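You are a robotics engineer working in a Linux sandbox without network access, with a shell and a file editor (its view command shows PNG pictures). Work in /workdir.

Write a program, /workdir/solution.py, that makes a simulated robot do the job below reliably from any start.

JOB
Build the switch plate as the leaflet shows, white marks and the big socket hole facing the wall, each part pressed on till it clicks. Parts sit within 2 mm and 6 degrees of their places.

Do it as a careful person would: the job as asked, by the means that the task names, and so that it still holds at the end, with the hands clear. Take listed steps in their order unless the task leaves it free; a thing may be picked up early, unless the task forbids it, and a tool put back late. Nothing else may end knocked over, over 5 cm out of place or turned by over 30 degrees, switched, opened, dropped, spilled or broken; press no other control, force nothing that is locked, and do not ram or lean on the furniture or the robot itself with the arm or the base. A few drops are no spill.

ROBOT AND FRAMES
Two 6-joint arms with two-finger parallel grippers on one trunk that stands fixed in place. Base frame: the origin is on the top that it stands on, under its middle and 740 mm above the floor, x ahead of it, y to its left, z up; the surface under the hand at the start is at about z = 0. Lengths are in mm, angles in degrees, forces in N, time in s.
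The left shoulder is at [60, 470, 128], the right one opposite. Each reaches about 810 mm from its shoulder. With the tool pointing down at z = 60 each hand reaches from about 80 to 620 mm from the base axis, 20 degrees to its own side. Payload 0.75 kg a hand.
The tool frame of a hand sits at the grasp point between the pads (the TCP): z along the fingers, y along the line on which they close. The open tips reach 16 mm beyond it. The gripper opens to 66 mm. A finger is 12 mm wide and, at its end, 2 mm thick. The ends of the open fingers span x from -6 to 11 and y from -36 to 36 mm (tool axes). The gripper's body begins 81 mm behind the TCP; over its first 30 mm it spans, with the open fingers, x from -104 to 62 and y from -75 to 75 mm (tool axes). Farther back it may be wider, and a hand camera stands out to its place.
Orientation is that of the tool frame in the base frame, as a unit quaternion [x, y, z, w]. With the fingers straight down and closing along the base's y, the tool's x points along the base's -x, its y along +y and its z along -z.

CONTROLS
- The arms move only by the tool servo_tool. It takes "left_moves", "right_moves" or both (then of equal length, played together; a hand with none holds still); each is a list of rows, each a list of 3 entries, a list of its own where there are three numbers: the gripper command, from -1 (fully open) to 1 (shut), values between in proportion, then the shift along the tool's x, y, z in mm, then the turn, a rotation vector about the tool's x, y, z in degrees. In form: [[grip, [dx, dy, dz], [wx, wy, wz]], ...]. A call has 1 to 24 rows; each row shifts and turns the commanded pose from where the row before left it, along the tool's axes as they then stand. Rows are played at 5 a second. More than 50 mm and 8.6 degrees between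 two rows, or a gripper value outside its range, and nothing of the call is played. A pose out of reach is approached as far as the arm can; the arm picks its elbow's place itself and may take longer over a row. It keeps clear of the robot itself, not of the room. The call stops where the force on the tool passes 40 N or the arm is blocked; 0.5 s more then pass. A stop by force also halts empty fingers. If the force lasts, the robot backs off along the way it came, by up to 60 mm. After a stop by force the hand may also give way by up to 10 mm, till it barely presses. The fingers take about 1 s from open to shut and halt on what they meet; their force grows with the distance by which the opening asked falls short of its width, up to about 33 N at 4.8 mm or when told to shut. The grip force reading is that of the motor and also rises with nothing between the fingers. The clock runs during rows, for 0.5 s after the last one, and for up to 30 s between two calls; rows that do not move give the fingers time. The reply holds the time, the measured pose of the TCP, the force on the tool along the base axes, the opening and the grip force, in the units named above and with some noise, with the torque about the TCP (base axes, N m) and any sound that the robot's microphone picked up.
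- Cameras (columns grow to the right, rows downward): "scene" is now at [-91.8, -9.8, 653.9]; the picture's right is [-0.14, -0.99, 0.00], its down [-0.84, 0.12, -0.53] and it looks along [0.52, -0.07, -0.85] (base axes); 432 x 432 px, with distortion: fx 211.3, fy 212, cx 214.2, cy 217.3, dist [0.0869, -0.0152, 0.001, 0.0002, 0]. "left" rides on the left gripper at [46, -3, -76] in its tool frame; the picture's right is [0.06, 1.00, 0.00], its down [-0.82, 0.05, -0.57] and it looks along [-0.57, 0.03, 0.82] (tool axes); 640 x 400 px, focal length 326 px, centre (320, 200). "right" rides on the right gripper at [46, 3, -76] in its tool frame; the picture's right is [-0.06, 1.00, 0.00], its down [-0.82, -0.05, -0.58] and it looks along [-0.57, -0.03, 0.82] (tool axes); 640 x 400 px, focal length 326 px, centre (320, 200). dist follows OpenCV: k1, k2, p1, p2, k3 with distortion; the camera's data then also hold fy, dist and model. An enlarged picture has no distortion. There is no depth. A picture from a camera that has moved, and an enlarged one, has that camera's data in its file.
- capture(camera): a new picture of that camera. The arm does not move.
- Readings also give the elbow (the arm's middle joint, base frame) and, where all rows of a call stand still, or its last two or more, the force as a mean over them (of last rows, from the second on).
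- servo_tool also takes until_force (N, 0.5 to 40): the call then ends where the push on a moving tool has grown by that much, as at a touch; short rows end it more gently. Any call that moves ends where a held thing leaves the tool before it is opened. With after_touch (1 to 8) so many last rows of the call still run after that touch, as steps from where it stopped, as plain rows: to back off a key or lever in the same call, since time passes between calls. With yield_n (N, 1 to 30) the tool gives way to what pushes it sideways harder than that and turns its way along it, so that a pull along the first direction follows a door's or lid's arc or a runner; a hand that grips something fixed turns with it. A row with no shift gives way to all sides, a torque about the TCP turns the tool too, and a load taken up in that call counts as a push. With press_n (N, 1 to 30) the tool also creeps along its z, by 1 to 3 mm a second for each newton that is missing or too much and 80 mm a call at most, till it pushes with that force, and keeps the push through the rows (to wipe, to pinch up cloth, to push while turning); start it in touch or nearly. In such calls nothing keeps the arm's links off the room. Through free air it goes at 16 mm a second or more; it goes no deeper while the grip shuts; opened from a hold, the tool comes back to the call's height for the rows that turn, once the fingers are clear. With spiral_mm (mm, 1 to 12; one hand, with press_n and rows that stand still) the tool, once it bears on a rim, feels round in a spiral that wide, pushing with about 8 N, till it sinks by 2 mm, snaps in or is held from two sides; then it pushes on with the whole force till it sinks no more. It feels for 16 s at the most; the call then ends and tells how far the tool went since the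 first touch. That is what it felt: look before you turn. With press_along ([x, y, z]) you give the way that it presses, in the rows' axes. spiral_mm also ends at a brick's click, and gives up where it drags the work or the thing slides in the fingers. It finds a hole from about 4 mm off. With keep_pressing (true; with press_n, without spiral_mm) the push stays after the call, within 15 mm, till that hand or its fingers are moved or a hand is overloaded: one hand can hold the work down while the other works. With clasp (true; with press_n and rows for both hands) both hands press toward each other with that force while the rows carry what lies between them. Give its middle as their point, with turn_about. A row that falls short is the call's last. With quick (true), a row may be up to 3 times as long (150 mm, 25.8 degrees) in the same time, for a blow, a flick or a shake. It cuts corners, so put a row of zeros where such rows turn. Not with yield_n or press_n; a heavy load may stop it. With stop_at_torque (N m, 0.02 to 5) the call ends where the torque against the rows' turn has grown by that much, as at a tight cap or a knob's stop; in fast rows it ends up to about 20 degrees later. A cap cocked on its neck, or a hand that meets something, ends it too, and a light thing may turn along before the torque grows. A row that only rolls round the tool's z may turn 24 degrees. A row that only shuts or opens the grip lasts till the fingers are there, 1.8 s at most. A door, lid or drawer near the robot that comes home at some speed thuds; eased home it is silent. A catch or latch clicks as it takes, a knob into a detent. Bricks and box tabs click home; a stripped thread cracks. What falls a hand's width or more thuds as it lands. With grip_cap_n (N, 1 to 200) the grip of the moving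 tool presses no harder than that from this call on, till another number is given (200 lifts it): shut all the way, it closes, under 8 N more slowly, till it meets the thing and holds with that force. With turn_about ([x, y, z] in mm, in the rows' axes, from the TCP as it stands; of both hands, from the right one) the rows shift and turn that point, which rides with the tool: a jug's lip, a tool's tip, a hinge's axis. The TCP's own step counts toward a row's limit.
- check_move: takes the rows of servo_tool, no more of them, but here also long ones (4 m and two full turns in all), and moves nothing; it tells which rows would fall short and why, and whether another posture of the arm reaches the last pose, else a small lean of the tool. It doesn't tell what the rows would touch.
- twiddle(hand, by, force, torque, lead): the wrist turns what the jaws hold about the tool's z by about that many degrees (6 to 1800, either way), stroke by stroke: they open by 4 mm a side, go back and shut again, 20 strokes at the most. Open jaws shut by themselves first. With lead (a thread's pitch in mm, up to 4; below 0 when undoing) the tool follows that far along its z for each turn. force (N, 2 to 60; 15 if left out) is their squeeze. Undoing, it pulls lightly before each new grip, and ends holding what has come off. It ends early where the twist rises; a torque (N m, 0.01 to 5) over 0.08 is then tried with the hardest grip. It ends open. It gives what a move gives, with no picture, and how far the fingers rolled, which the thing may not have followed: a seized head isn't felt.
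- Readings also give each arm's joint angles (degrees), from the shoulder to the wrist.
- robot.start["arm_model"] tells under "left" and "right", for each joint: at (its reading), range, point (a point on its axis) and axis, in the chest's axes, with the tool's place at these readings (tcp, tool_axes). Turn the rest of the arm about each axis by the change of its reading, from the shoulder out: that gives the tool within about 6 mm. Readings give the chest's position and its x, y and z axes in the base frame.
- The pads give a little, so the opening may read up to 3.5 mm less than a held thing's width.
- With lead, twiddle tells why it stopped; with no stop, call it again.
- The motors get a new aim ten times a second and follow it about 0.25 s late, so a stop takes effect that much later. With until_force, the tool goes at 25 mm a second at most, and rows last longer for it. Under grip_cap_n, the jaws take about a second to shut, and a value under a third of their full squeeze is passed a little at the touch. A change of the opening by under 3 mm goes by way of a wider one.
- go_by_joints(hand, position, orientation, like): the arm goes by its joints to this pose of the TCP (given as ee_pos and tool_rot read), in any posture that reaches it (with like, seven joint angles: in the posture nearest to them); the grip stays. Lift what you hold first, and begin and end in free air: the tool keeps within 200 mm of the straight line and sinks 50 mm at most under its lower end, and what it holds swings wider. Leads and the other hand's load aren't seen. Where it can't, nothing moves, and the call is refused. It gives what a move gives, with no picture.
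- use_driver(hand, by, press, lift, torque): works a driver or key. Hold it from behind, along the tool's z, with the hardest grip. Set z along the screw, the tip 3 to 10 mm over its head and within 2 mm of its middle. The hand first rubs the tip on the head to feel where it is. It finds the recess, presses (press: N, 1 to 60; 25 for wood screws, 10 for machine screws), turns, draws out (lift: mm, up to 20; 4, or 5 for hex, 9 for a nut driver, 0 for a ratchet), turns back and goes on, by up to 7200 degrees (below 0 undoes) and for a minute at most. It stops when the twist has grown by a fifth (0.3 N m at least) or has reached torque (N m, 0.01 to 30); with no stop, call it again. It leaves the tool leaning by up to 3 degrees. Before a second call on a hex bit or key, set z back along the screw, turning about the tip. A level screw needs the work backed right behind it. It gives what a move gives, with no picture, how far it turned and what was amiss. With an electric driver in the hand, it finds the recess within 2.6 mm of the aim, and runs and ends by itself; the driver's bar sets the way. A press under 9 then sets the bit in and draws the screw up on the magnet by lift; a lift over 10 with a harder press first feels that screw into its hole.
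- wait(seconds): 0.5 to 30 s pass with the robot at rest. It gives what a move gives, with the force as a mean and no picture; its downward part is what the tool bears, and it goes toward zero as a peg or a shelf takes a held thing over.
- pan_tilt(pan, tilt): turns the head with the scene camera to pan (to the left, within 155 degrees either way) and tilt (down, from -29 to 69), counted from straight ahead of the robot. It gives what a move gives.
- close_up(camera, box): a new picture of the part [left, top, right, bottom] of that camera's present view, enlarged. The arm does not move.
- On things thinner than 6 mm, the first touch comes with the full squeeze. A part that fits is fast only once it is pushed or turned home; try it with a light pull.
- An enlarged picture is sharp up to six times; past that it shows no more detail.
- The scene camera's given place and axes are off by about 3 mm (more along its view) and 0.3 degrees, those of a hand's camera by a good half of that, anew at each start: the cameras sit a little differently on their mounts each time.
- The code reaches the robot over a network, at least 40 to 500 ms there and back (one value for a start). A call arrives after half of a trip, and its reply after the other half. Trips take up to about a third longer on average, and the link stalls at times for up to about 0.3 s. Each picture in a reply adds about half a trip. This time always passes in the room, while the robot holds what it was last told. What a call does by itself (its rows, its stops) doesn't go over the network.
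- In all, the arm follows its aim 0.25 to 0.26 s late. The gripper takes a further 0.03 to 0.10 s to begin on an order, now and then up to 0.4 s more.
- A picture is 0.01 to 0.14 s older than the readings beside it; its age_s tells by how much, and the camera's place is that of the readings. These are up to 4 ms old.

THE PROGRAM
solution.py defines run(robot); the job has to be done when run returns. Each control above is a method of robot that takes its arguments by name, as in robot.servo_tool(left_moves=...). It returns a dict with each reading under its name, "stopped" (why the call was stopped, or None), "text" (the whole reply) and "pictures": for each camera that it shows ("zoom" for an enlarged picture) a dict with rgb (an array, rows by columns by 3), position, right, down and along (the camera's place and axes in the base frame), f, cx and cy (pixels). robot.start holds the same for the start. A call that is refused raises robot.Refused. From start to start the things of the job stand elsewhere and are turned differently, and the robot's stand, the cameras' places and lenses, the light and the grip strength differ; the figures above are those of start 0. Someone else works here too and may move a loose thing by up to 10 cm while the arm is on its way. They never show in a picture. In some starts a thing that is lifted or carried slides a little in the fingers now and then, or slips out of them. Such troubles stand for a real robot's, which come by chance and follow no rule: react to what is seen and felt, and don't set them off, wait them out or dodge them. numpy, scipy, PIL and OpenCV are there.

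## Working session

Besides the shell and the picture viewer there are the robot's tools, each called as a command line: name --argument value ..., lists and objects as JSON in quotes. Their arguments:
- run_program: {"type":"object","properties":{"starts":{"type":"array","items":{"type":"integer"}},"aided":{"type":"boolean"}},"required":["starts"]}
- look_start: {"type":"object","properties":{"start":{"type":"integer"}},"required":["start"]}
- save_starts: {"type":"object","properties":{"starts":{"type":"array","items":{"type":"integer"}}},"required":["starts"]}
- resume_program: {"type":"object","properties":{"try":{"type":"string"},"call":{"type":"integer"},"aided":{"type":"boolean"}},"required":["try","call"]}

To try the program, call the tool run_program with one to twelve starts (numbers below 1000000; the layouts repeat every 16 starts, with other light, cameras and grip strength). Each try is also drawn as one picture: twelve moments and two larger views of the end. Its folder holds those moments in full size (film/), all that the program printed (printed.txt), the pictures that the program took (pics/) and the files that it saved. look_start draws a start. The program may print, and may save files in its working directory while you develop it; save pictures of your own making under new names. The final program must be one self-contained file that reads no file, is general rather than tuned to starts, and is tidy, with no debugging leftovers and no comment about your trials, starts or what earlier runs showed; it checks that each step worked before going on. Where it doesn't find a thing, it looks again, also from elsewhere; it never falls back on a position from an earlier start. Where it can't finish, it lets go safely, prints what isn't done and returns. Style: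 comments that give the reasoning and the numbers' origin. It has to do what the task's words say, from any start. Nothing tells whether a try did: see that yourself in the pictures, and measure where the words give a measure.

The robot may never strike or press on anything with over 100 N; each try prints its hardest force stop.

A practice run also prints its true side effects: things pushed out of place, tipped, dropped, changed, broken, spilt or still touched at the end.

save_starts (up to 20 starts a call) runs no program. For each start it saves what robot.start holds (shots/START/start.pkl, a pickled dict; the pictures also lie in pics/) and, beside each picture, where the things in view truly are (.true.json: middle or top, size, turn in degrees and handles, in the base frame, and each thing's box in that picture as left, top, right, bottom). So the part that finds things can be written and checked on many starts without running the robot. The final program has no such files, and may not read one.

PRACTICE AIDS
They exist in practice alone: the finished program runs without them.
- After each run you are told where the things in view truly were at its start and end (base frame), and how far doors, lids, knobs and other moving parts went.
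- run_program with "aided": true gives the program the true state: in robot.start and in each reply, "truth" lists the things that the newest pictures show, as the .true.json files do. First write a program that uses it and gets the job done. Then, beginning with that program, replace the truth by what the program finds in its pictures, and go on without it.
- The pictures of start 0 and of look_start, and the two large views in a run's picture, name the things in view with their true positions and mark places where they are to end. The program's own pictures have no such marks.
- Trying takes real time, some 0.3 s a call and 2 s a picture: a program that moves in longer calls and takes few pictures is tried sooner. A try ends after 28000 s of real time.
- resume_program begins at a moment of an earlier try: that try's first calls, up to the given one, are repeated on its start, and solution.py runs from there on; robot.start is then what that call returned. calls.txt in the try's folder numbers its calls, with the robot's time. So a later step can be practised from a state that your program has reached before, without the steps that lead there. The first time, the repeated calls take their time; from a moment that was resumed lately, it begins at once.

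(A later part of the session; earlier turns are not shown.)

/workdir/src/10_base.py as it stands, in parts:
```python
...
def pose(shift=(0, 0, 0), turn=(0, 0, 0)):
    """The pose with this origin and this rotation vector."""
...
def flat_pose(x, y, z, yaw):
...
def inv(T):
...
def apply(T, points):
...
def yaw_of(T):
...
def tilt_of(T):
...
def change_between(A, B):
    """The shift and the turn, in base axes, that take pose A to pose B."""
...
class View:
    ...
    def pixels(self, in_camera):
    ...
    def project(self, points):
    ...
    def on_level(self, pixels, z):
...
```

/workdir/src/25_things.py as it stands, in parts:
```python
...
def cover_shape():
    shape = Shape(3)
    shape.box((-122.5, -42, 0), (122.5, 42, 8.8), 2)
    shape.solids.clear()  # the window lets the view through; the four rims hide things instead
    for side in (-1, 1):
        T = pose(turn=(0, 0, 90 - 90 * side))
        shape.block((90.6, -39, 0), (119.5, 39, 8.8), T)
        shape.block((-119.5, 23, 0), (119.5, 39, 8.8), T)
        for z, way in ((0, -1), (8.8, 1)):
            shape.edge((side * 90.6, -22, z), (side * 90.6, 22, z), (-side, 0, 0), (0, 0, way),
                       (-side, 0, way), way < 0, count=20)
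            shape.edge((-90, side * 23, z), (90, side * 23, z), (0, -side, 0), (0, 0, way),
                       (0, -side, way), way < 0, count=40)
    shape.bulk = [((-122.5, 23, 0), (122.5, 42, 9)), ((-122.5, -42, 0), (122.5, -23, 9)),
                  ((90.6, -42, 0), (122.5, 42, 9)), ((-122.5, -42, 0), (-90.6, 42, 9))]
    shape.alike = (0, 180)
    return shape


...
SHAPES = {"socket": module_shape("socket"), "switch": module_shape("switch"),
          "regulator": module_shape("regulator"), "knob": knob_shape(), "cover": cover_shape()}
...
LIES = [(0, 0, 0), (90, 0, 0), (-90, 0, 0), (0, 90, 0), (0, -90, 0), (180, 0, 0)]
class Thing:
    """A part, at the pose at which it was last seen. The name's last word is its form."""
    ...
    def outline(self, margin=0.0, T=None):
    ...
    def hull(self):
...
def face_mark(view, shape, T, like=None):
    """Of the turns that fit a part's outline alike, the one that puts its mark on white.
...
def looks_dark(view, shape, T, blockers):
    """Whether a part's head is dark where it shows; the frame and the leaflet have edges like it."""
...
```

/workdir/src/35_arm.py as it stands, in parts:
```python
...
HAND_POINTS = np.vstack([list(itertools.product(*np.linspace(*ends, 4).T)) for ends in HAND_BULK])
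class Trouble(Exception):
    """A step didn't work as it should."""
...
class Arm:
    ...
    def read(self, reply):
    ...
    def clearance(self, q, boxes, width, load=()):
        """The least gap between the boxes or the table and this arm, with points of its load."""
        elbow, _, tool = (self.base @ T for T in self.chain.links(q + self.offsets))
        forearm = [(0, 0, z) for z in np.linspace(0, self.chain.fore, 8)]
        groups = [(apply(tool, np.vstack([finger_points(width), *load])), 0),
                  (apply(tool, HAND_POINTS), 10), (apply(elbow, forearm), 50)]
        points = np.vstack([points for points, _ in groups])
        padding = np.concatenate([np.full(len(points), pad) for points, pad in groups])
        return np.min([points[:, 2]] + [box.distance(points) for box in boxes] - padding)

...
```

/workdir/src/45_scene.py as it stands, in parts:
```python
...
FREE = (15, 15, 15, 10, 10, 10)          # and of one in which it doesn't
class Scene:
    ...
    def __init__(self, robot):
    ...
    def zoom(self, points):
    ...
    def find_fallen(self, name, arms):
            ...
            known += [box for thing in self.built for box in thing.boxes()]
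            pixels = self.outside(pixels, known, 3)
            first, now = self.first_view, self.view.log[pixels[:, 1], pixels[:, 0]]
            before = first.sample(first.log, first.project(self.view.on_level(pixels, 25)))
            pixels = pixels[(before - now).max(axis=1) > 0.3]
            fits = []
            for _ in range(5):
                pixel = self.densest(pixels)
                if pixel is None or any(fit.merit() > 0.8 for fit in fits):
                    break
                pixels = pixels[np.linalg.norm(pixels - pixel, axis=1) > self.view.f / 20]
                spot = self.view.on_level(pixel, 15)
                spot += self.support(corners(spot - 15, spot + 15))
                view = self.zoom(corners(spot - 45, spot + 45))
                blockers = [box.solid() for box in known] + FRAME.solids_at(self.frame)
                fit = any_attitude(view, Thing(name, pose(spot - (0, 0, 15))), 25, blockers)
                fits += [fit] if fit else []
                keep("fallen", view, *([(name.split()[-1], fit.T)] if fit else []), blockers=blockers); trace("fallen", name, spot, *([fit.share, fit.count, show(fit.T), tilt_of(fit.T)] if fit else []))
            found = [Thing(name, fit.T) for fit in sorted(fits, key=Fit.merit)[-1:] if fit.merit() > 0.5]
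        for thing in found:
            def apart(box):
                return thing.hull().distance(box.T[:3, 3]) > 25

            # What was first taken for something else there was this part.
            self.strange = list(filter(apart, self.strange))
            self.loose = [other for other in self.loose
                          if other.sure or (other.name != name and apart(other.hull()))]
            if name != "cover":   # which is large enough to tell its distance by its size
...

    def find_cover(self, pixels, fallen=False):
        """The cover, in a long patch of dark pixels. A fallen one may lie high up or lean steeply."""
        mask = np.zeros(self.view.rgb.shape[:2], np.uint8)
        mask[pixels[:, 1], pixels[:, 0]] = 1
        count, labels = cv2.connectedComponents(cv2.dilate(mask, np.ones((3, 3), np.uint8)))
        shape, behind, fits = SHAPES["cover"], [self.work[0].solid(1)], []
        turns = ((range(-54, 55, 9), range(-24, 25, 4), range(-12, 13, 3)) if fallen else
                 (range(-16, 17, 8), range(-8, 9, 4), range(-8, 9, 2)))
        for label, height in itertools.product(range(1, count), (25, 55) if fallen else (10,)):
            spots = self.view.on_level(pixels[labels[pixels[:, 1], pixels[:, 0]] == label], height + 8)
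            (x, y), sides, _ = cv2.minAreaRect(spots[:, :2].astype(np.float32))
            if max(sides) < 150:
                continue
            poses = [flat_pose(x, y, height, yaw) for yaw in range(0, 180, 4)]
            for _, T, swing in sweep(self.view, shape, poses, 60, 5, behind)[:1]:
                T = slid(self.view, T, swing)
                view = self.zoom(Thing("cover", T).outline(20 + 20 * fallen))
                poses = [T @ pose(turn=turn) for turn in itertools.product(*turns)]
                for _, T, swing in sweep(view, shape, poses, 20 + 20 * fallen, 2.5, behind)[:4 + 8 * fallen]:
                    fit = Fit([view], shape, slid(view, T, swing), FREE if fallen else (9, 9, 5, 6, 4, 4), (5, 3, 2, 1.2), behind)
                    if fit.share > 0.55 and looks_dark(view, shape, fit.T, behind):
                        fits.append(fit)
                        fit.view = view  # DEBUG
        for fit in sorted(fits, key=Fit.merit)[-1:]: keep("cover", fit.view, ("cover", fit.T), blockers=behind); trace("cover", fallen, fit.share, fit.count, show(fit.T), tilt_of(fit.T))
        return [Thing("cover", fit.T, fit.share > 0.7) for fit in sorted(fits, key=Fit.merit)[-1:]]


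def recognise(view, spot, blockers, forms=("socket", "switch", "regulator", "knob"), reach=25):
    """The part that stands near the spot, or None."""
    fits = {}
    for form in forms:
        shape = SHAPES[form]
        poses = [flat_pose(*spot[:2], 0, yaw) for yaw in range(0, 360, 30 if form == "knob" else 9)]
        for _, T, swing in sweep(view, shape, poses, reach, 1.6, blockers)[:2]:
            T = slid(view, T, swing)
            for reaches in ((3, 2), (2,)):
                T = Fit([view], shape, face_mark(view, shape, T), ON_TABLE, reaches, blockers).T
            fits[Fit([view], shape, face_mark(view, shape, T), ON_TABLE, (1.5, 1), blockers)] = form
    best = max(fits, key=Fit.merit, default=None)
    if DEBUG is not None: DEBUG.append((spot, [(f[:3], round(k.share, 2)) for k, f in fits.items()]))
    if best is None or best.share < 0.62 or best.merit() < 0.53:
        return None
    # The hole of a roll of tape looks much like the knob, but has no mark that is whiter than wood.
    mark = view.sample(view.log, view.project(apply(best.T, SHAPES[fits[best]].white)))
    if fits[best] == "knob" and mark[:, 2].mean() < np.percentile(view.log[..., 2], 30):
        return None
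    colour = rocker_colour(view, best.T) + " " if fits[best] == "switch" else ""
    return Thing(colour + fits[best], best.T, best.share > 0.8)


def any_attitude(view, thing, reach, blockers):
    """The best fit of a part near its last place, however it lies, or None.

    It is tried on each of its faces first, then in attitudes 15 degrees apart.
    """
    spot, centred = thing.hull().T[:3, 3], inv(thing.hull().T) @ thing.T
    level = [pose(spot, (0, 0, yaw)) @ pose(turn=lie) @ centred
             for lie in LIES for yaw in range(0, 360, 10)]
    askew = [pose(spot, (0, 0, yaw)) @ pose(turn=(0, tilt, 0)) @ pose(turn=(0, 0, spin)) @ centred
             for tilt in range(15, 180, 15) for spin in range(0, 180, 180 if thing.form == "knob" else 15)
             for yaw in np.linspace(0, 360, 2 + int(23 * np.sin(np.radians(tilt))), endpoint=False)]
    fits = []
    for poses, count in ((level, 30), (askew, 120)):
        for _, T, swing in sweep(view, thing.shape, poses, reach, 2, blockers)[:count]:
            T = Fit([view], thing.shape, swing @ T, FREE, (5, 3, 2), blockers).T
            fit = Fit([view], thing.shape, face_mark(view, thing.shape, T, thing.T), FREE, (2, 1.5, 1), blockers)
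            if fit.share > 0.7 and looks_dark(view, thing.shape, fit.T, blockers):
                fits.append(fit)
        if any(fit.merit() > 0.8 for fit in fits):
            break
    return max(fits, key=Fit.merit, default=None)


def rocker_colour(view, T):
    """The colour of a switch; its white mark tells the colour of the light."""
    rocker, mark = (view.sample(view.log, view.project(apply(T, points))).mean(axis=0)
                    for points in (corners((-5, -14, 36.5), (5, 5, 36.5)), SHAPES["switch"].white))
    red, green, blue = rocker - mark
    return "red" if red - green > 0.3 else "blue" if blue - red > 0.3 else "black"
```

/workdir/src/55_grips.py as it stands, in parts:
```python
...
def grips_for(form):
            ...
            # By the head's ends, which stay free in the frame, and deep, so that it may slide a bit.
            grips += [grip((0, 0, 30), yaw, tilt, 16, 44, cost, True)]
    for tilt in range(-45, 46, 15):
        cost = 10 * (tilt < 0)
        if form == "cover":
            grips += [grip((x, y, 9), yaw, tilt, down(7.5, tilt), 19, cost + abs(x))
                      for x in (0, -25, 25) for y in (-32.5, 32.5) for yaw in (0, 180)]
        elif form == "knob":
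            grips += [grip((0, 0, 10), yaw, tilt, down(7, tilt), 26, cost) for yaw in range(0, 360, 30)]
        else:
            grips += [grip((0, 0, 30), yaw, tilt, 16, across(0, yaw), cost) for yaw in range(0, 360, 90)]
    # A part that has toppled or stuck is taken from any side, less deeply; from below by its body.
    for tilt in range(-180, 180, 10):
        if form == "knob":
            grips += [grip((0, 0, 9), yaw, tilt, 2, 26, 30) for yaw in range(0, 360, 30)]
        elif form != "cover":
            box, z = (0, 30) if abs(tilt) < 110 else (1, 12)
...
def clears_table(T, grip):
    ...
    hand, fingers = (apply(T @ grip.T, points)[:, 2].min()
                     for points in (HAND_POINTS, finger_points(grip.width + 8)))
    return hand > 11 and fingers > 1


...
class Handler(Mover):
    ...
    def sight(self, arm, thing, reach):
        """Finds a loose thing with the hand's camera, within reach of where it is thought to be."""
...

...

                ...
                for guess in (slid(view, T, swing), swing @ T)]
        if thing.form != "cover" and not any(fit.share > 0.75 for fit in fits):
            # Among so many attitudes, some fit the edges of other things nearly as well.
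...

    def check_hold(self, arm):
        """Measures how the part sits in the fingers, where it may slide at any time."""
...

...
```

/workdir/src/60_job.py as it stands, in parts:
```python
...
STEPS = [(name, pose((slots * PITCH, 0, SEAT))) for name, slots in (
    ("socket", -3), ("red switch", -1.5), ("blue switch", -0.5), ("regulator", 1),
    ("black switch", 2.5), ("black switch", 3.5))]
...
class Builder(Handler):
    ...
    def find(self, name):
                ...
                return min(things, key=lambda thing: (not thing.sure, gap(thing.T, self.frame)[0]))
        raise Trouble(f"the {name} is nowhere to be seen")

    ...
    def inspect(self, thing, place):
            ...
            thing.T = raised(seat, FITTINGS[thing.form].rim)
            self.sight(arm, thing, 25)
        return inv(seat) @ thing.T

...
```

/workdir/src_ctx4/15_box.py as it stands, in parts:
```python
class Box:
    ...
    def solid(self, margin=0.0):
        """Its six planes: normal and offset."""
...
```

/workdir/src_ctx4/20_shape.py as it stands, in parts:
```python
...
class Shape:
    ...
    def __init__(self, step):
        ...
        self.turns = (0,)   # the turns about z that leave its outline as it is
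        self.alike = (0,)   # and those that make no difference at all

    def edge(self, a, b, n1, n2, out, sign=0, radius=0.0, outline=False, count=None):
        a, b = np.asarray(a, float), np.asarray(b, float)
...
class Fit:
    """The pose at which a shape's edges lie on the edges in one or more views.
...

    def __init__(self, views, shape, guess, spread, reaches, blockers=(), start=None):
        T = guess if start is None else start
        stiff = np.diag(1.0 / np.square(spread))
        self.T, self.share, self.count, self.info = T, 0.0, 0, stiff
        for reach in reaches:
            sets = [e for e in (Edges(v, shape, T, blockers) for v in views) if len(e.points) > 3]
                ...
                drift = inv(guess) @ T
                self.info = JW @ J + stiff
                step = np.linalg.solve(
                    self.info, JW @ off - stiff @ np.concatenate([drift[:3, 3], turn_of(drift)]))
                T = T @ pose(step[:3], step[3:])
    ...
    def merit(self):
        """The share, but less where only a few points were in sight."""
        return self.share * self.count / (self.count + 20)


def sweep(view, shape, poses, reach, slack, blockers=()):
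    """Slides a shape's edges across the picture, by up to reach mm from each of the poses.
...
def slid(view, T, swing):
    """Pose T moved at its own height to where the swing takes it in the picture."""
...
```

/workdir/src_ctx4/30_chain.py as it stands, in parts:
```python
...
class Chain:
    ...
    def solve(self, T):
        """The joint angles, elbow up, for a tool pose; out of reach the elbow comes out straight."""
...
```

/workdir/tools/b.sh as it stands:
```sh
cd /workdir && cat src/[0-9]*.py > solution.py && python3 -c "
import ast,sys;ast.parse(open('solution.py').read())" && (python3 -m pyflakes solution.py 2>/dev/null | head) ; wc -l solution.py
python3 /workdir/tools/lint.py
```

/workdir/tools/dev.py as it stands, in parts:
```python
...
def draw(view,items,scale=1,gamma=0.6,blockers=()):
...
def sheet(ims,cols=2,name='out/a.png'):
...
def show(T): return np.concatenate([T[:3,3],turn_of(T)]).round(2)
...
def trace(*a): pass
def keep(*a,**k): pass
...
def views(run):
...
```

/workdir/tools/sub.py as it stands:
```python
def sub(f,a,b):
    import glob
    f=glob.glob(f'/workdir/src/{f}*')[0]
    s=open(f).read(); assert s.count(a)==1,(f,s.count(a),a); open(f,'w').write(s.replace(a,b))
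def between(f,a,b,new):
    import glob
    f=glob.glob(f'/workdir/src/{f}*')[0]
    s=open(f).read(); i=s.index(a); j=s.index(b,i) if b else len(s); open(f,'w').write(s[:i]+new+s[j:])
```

```bash
cd /workdir && cat > /tmp/e7.py <<'EOF'
exec(open('/workdir/tools/sub.py').read())
sub('20','''        self.alike = (0,)   # and those that make no difference at all
''','''        self.alike = (0,)   # and those that make no difference at all
        self.few = 20       # so many of its edge points may well match by chance
''')
sub('20','''        self.T, self.share, self.count, self.info = T, 0.0, 0, stiff
''','''        self.shape, self.T, self.share, self.count = shape, T, 0.0, 0
''')
sub('20','''    def __init__(self, views, shape, guess, spread, reaches, blockers=(), start=None):
        T = guess if start is None else start
        stiff = np.diag(1.0 / np.square(spread))
''','''    def __init__(self, views, shape, guess, spread, reaches, blockers=()):
        T, stiff = guess, np.diag(1.0 / np.square(spread))
''')
sub('20','''                self.info = JW @ J + stiff
                step = np.linalg.solve(
                    self.info, JW''','''                step = np.linalg.solve(
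                    JW @ J + stiff, JW''')
sub('20','''(self.count + 20)''','''(self.count + self.shape.few)''')
sub('25','''    shape.alike = (0, 180)
''','''    shape.alike, shape.few = (0, 180), 50
''')
between('45','''    def find_cover(self''','''def recognise(''','''    def find_cover(self, pixels, fallen=False):
        """The cover, in a long patch of dark pixels. A fallen one may lie high up or lean steeply."""
        mask = np.zeros(self.view.rgb.shape[:2], np.uint8)
        mask[pixels[:, 1], pixels[:, 0]] = 1
        count, labels = cv2.connectedComponents(cv2.dilate(mask, np.ones((3, 3), np.uint8)))
        shape, behind, fits = SHAPES["cover"], [self.work[0].solid(1)], []
        for label, height in itertools.product(range(1, count), (25, 55) if fallen else (10,)):
            spots = self.view.on_level(pixels[labels[pixels[:, 1], pixels[:, 0]] == label], height + 8)
            (x, y), sides, _ = cv2.minAreaRect(spots[:, :2].astype(np.float32))
            if max(sides) < 150:
                continue
            poses = [flat_pose(x, y, height, yaw) for yaw in range(0, 180, 4)]
            for _, T, swing in sweep(self.view, shape, poses, 60, 5, () if fallen else behind)[:1]:
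                cover = Thing("cover", slid(self.view, T, swing))
                view = self.zoom(cover.outline(40 if fallen else 20))
                if fallen:
                    fits += any_attitude(view, cover, 40, behind)
                else:
                    poses = [cover.T @ pose(turn=turn) for turn in
                             itertools.product(range(-16, 17, 8), range(-8, 9, 4), range(-8, 9, 2))]
                    fits += [Fit([view], shape, slid(view, T, swing), (9, 9, 5, 6, 4, 4), (5, 3, 2, 1.2), behind)
                             for _, T, swing in sweep(view, shape, poses, 20, 2.5, behind)[:4]]
        for fit in best_of(fits, 0): keep("cover", view, ("cover", fit.T), blockers=behind); trace("cover", fallen, fit.share, fit.count, show(fit.T), tilt_of(fit.T))
        return [Thing("cover", fit.T, fit.merit() > 0.73) for fit in best_of(fits, 0.45)]


''')
sub('20','''def sweep(view''','''def best_of(fits, merit):
    """A list of the best fit, if it has at least that merit, else an empty one."""
    return [fit for fit in sorted(fits, key=Fit.merit)[-1:] if fit.merit() >= merit]


def sweep(view''')
between('45','''def any_attitude(''','''def rocker_colour''','''def attitudes(thing):
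    """The turns in which a thing may have come to lie: the likely ones, then the others."""
    if thing.form == "cover":
        return [[pose(turn=(0, 0, yaw_of(thing.T) + yaw)) @ pose(turn=(roll, pitch, 0))
                 for roll in rolls for pitch in pitches for yaw in range(-12, 13, 3)]
                for rolls, pitches in ((range(-12, 13, 6), range(-4, 5, 4)),
                                       (range(-54, 55, 9), range(-24, 25, 4)))]
    spins = (0,) if thing.form == "knob" else range(0, 180, 15)
    return [[pose(turn=(0, 0, yaw)) @ pose(turn=lie) for lie in LIES for yaw in range(0, 360, 10)],
            [pose(turn=(0, 0, yaw)) @ pose(turn=(0, tilt, 0)) @ pose(turn=(0, 0, spin))
             for tilt in range(15, 180, 15) for spin in spins
             for yaw in np.linspace(0, 360, 2 + int(23 * np.sin(np.radians(tilt))), endpoint=False)]]


def any_attitude(view, thing, reach, blockers):
    """Fits of a part within reach of its last place, however it lies."""
    middle = thing.hull().T
    fits = []
    for turns, count in zip(attitudes(thing), (30, 120)):
        poses = [pose(middle[:3, 3]) @ turn @ inv(middle) @ thing.T for turn in turns]
        # What hides it depends on its height, which only the fit tells.
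        for _, T, swing in sweep(view, thing.shape, poses, reach, 2)[:count]:
            T = Fit([view], thing.shape, swing @ T, FREE, (5, 3, 2), blockers).T
            T = face_mark(view, thing.shape, T, thing.T)
            fit = Fit([view], thing.shape, T, FREE, (2, 1.5, 1), blockers)
            if looks_dark(view, thing.shape, fit.T, blockers):
                fits.append(fit)
        if best_of(fits, 0.75):
            break
    return fits


''')
between('45','''                fit = any_attitude(view, Thing(name''','''        for thing in found:''','''                fits += best_of(any_attitude(view, Thing(name, pose(spot - (0, 0, 15))), 25, blockers), 0.55)
                for fit in fits[-1:]: keep("fallen", view, (name.split()[-1], fit.T), blockers=blockers); trace("fallen", name, spot, fit.share, fit.count, show(fit.T), tilt_of(fit.T))
            found = [Thing(name, fit.T) for fit in best_of(fits, 0.55)]
''')
sub('45','''any(fit.merit() > 0.8 for fit in fits)''','''best_of(fits, 0.75)''')
between('55','''        if thing.form != "cover" and not any(fit.share > 0.75''','''    def check_hold''','''        if not best_of(fits, 0.66):
            # Among so many attitudes, some fit the edges of other things nearly as well.
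            fits += best_of(any_attitude(view, thing, reach, blockers), 0.5 if thing.form == "cover" else 0.68)
        for fit in best_of(fits, 0): keep("sight", view, (thing.form, fit.T), blockers=blockers); trace("sight", thing.name, [round(float(f.share), 2) for f in fits], fit.count, change_between(thing.T, fit.T), show(fit.T)[:3], tilt_of(fit.T))
        if not best_of(fits, 0.5):
            self.scene.loose.remove(thing)
            raise Trouble(f"the {thing.name} isn't where it was")
        thing.T = max(fits, key=Fit.merit).T

''')
sub('60','''            self.sight(arm, thing, 25)
''','''            self.sight(arm, thing, 35)
''')
sub('60','''        raise Trouble(f"the {name} is nowhere to be seen")''','''        # On the dark modules only a hand's camera can make it out, so the next try looks there.
        self.scene.loose.append(Thing(name, self.frame @ STEPS[len(self.scene.built)][1], sure=False))
        raise Trouble(f"the {name} is nowhere to be seen")''')
sub('55','''for yaw in range(0, 360, 30)]
        elif form != "cover":''','''for yaw in range(0, 360, 15)]
        elif form != "cover":''')
sub('55','''hand > 11 and''','''hand > 9 and''')
sub('35','''(apply(tool, HAND_POINTS), 10)''','''(apply(tool, HAND_POINTS), 7)''')
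EOF
python3 /tmp/e7.py && sh tools/b.sh && cat > /tmp/k.py <<'EOF'
exec(open('/workdir/tools/dev.py').read())
import time
ims=[]
for run,n0,tr in (('026_start4',860,(461,-133,29)),('026_start5',856,(397,-102,62)),('026_start6',941,(346,-133,63)),('026_start11',1010,(384,-150,58))):
  prior=None
  for tag,n,v,items,bl in views(run):
    if tag=='cover' and n==n0:
        t0=time.time(); fits=[]
        for h in (25,55):
            p=v.on_level(v.project(items[0][1][:3,3]),h)
            fits+=any_attitude(v,Thing('cover',flat_pose(*p,yaw_of(items[0][1]))),40,bl)
        f=best_of(fits,0)[0]; print(run,tr,f.share,f.count,f.merit(),apply(f.T,(0,0,4.5)),tilt_of(f.T),time.time()-t0); ims.append(draw(v,[(f.shape,f.T)],blockers=bl)); prior=f.T
    if tag=='sight' and (prior is not None or (run[-2:]=='11' and n==997)):
        th=Thing('cover',prior if prior is not None else flat_pose(390,-150,57,90)); prior=None
        f=best_of(any_attitude(v,th,20,bl),0)[0]; print('   ',n,f.share,f.count,f.merit(),apply(f.T,(0,0,4.5)),tilt_of(f.T)); ims.append(cv2.resize(draw(v,[(f.shape,f.T)],blockers=bl),(432,270)))
sheet(ims,5)
EOF
python3 /tmp/k.py; cat runs/023*/trace.txt | grep " sight " | sed 's/\[[0-9]*\] sight //; s/[a-z]* switch/switch/; s/\[//; s/\]//' | awk '{m=$2*$3/($3+($1=="cover"?50:20)); print $1,m}' | sort -k1,1 -k2,2n | awk '{a[$1]=a[$1]" "substr($2,1,4)} END{for(k in a) print k, substr(a[k],1,70)}'
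```

```text
1961 solution.py
026_start4 (461, -133, 29) 0.8801652892561983 213 0.7128334852150959 [ 433.39 -142.18   50.95] 49.86765147401481 11.300820350646973
    863 0.7590361445783133 63 0.4231794434374667 [ 417.69 -118.32   45.91] 41.2803468109066
026_start5 (397, -102, 62) 0.9643765903307888 379 0.8519783863295314 [395.93 -96.96  57.54] 3.1599816244886783 2.0144715309143066
    859 0.9556650246305419 194 0.759832027780021 [391.23 -96.55  61.64] 3.9588737423416247
026_start6 (346, -133, 63) 0.9707446808510638 365 0.8537874903870802 [ 352.95 -131.85   65.36] 3.804044964339039 2.152477264404297
    944 0.9836065573770492 240 0.8140192198982475 [ 354.48 -131.75   63.68] 4.124606243823305
    997 0.9776785714285714 219 0.7959539298990972 [ 377.86 -147.68   57.84] 12.805686893664294
026_start11 (384, -150, 58) 0.9668367346938775 379 0.854151800580372 [ 381.91 -148.89   53.73] 11.672607030059206 2.1506612300872803
    1013 0.9671052631578947 147 0.7216470745391397 [ 376.73 -140.06   54.17] 11.82442192672099
switch  0 0.74 0.76 0.77 0.78 0.78 0.79 0.79 0.79 0.79 0.80 0.80 0.80 0.80 0.
socket  0.00 0.00 0.83 0.84 0.85 0.85 0.86 0.86 0.88 0.88 0.89 0.89 0.89 0.89
regulator  0 0.83 0.84 0.84 0.85 0.86 0.86 0.86 0.87 0.87 0.87 0.87 0.88 0.88 0.
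knob  0.69 0.71 0.73 0.74 0.75 0.76 0.76 0.76 0.76 0.76 0.77 0.77 0.77 0.79
cover  0.65 0.67 0.69 0.69 0.70 0.70 0.70 0.71 0.73 0.73 0.73 0.74 0.74 0.75
```

View /workdir/out/a.png

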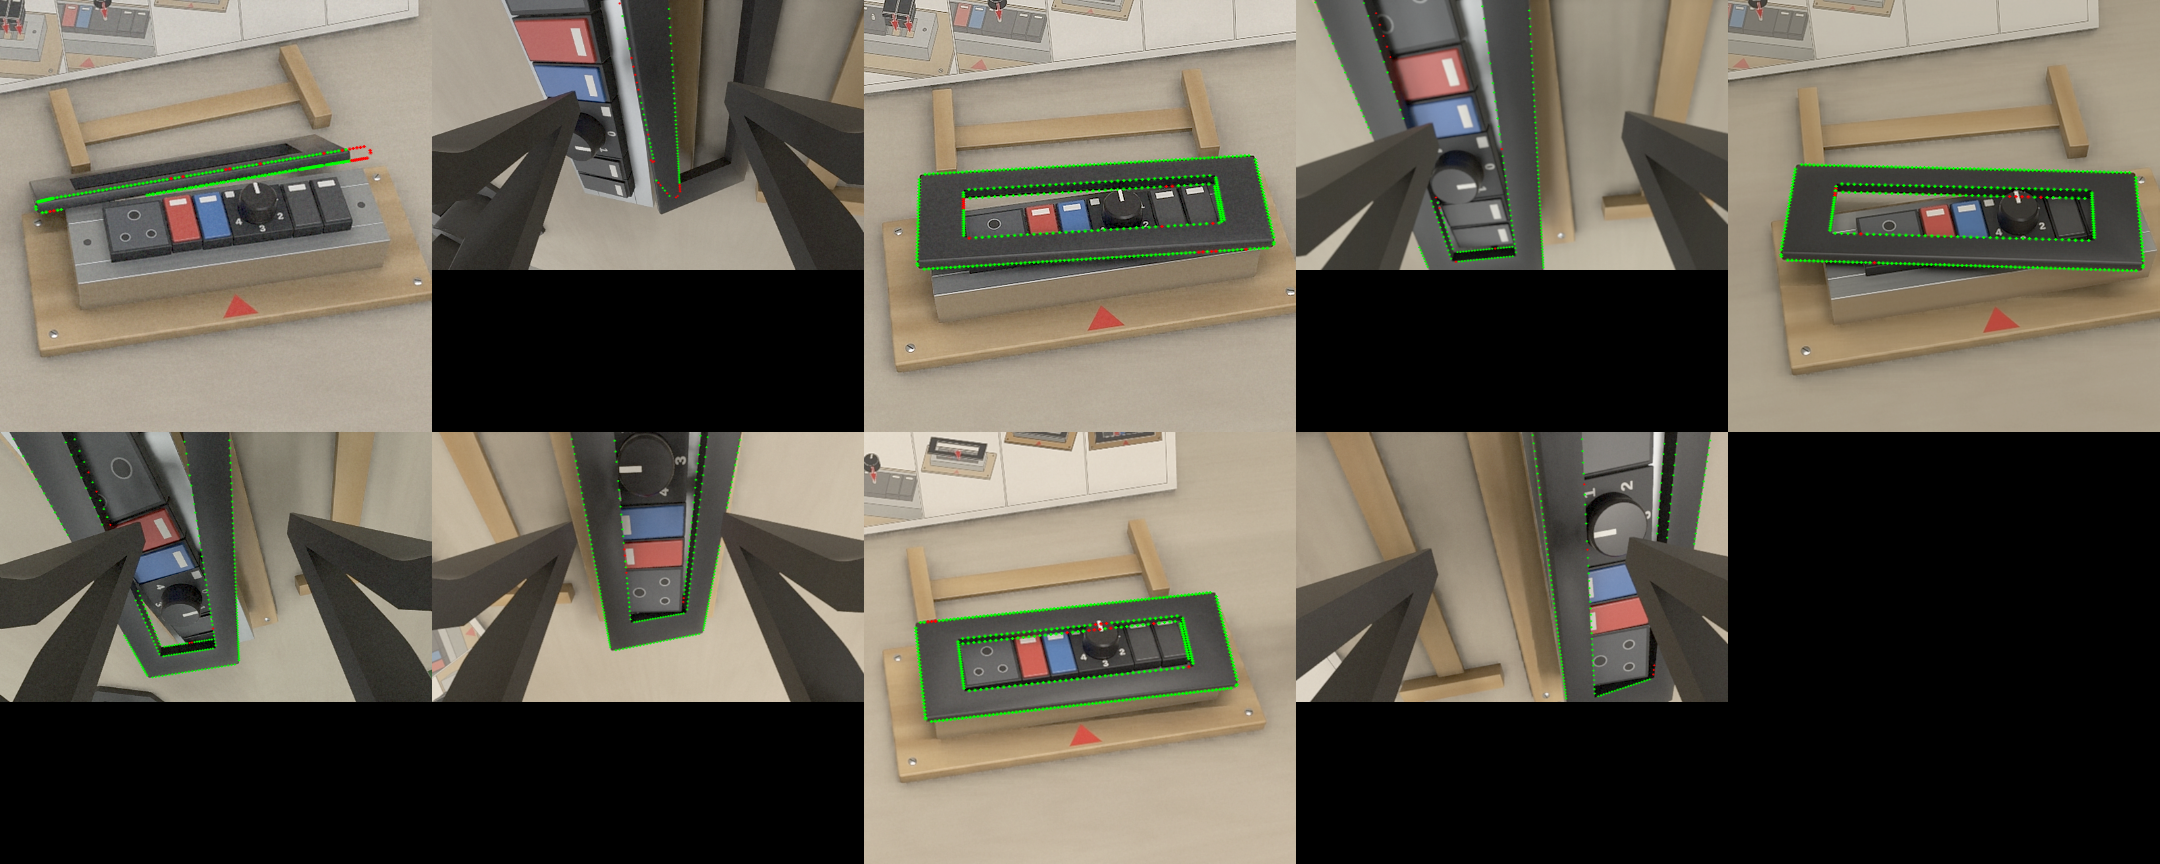

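```bash
cd /workdir && ls && ls src && wc -l src/* && cat src/12_debug.py && cat tools/b.sh
```

```text
out
pics
runs
shots
solution.py
src
src_ctx3
src_ctx4
start0
tools
10_base.py
12_debug.py
15_box.py
20_shape.py
25_things.py
30_chain.py
32_bulk.py
35_arm.py
45_scene.py
50_moves.py
55_grips.py
60_job.py
   141 src/10_base.py
    52 src/12_debug.py
    20 src/15_box.py
   262 src/20_shape.py
   196 src/25_things.py
    57 src/30_chain.py
     8 src/32_bulk.py
   261 src/35_arm.py
   293 src/45_scene.py
   123 src/50_moves.py
   235 src/55_grips.py
   313 src/60_job.py
  1961 total
DEBUG = None
import pickle, time
_log = []; _rob = [None]
np.set_printoptions(precision=2, suppress=True, linewidth=200)
def show(T): return np.concatenate([T[:3, 3], turn_of(T)]).round(2)
def trace(*a):
    with open("trace.txt", "a") as f: print(f"[{_rob[0].n if _rob[0] else 0}]", *[round(x, 2) if isinstance(x, float) else x for x in a], file=f)
def keep(tag, view, *items, blockers=()):
    v = object.__new__(View); d = dict(view.__dict__); d.pop("log"); d["rgb"] = cv2.imencode(".png", d["rgb"])[1]
    with open("views.pkl", "ab") as f: pickle.dump((tag, _rob[0].n if _rob[0] else 0, d, items, list(blockers)), f)
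class Spy:
    def __init__(s, r): s.r = r; s.n = 0; s.start = r.start; s.Refused = r.Refused; _rob[0] = s; s.truth = None
    def __getattr__(s, k):
        def call(**a):
            s.n += 1
            out = getattr(s.r, k)(**a)
            s.truth = out.get("truth") or s.truth
            known = ("left_", "right_", "time", "chest", "head", "left joints", "right joints")
            extra = [l for l in out.get("text", "").splitlines() if l.strip() and not l.startswith(known + ("stops so far",))]
            if k not in ("capture", "close_up") and (extra or out.get("stopped")): trace("  >>", k, out.get("stopped"), extra)
            return out
        return call

DROPS = 0.35
def hook(b):
    if not DROPS: return
    rng = np.random.default_rng(int(abs(b.robot.start["left_ee_pos"][0] * 1000 + b.robot.start["right_ee_pos"][1] * 77)))
    done, travel = collections.Counter(), b.travel
    def wrapped(arm, T):
        key = len(b.scene.built)
        if arm.load and done[key] < {6: 2, 7: 3}.get(key, 1) and rng.random() < 0.9 and tilt_of(arm.T @ arm.held) < 30:
            done[key] += 1
            if rng.random() < DROPS or key > 5:
                b.setbacks = 0
                f = rng.choice([0, rng.uniform(.3, .7), rng.uniform(.7, 1), 1])
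                try:
                    if f: travel(arm, raised(changed(arm.T, f * change_between(arm.T, T)), 0))
                except Trouble: pass
                trace("DROP", arm.load.name, f, show(arm.T @ arm.held))
                arm.set_fingers(arm.width + 5); arm.set_fingers(0)
        travel(arm, T)
    b.travel = wrapped
    fallen = b.scene.find_fallen
    def ff(name, arms):
        for t in _rob[0].truth or []:
            if name in t["name"] and "rest" not in t["name"]: trace("TRUTH", t["name"], t["centre"], t["yaw"], t.get("tilt"))
        fallen(name, arms)
    b.scene.find_fallen = ff

def after(b, thing, place):
    if thing.form in ("knob", "cover"):
        T = thing.T; b.scene.built.pop(); b.inspect(thing, place); thing.T = T; b.scene.built.append(thing)
cd /workdir && cat src/[0-9]*.py > solution.py && python3 -c "
import ast,sys;ast.parse(open('solution.py').read())" && (python3 -m pyflakes solution.py 2>/dev/null | head) ; wc -l solution.py
python3 /workdir/tools/lint.py
```

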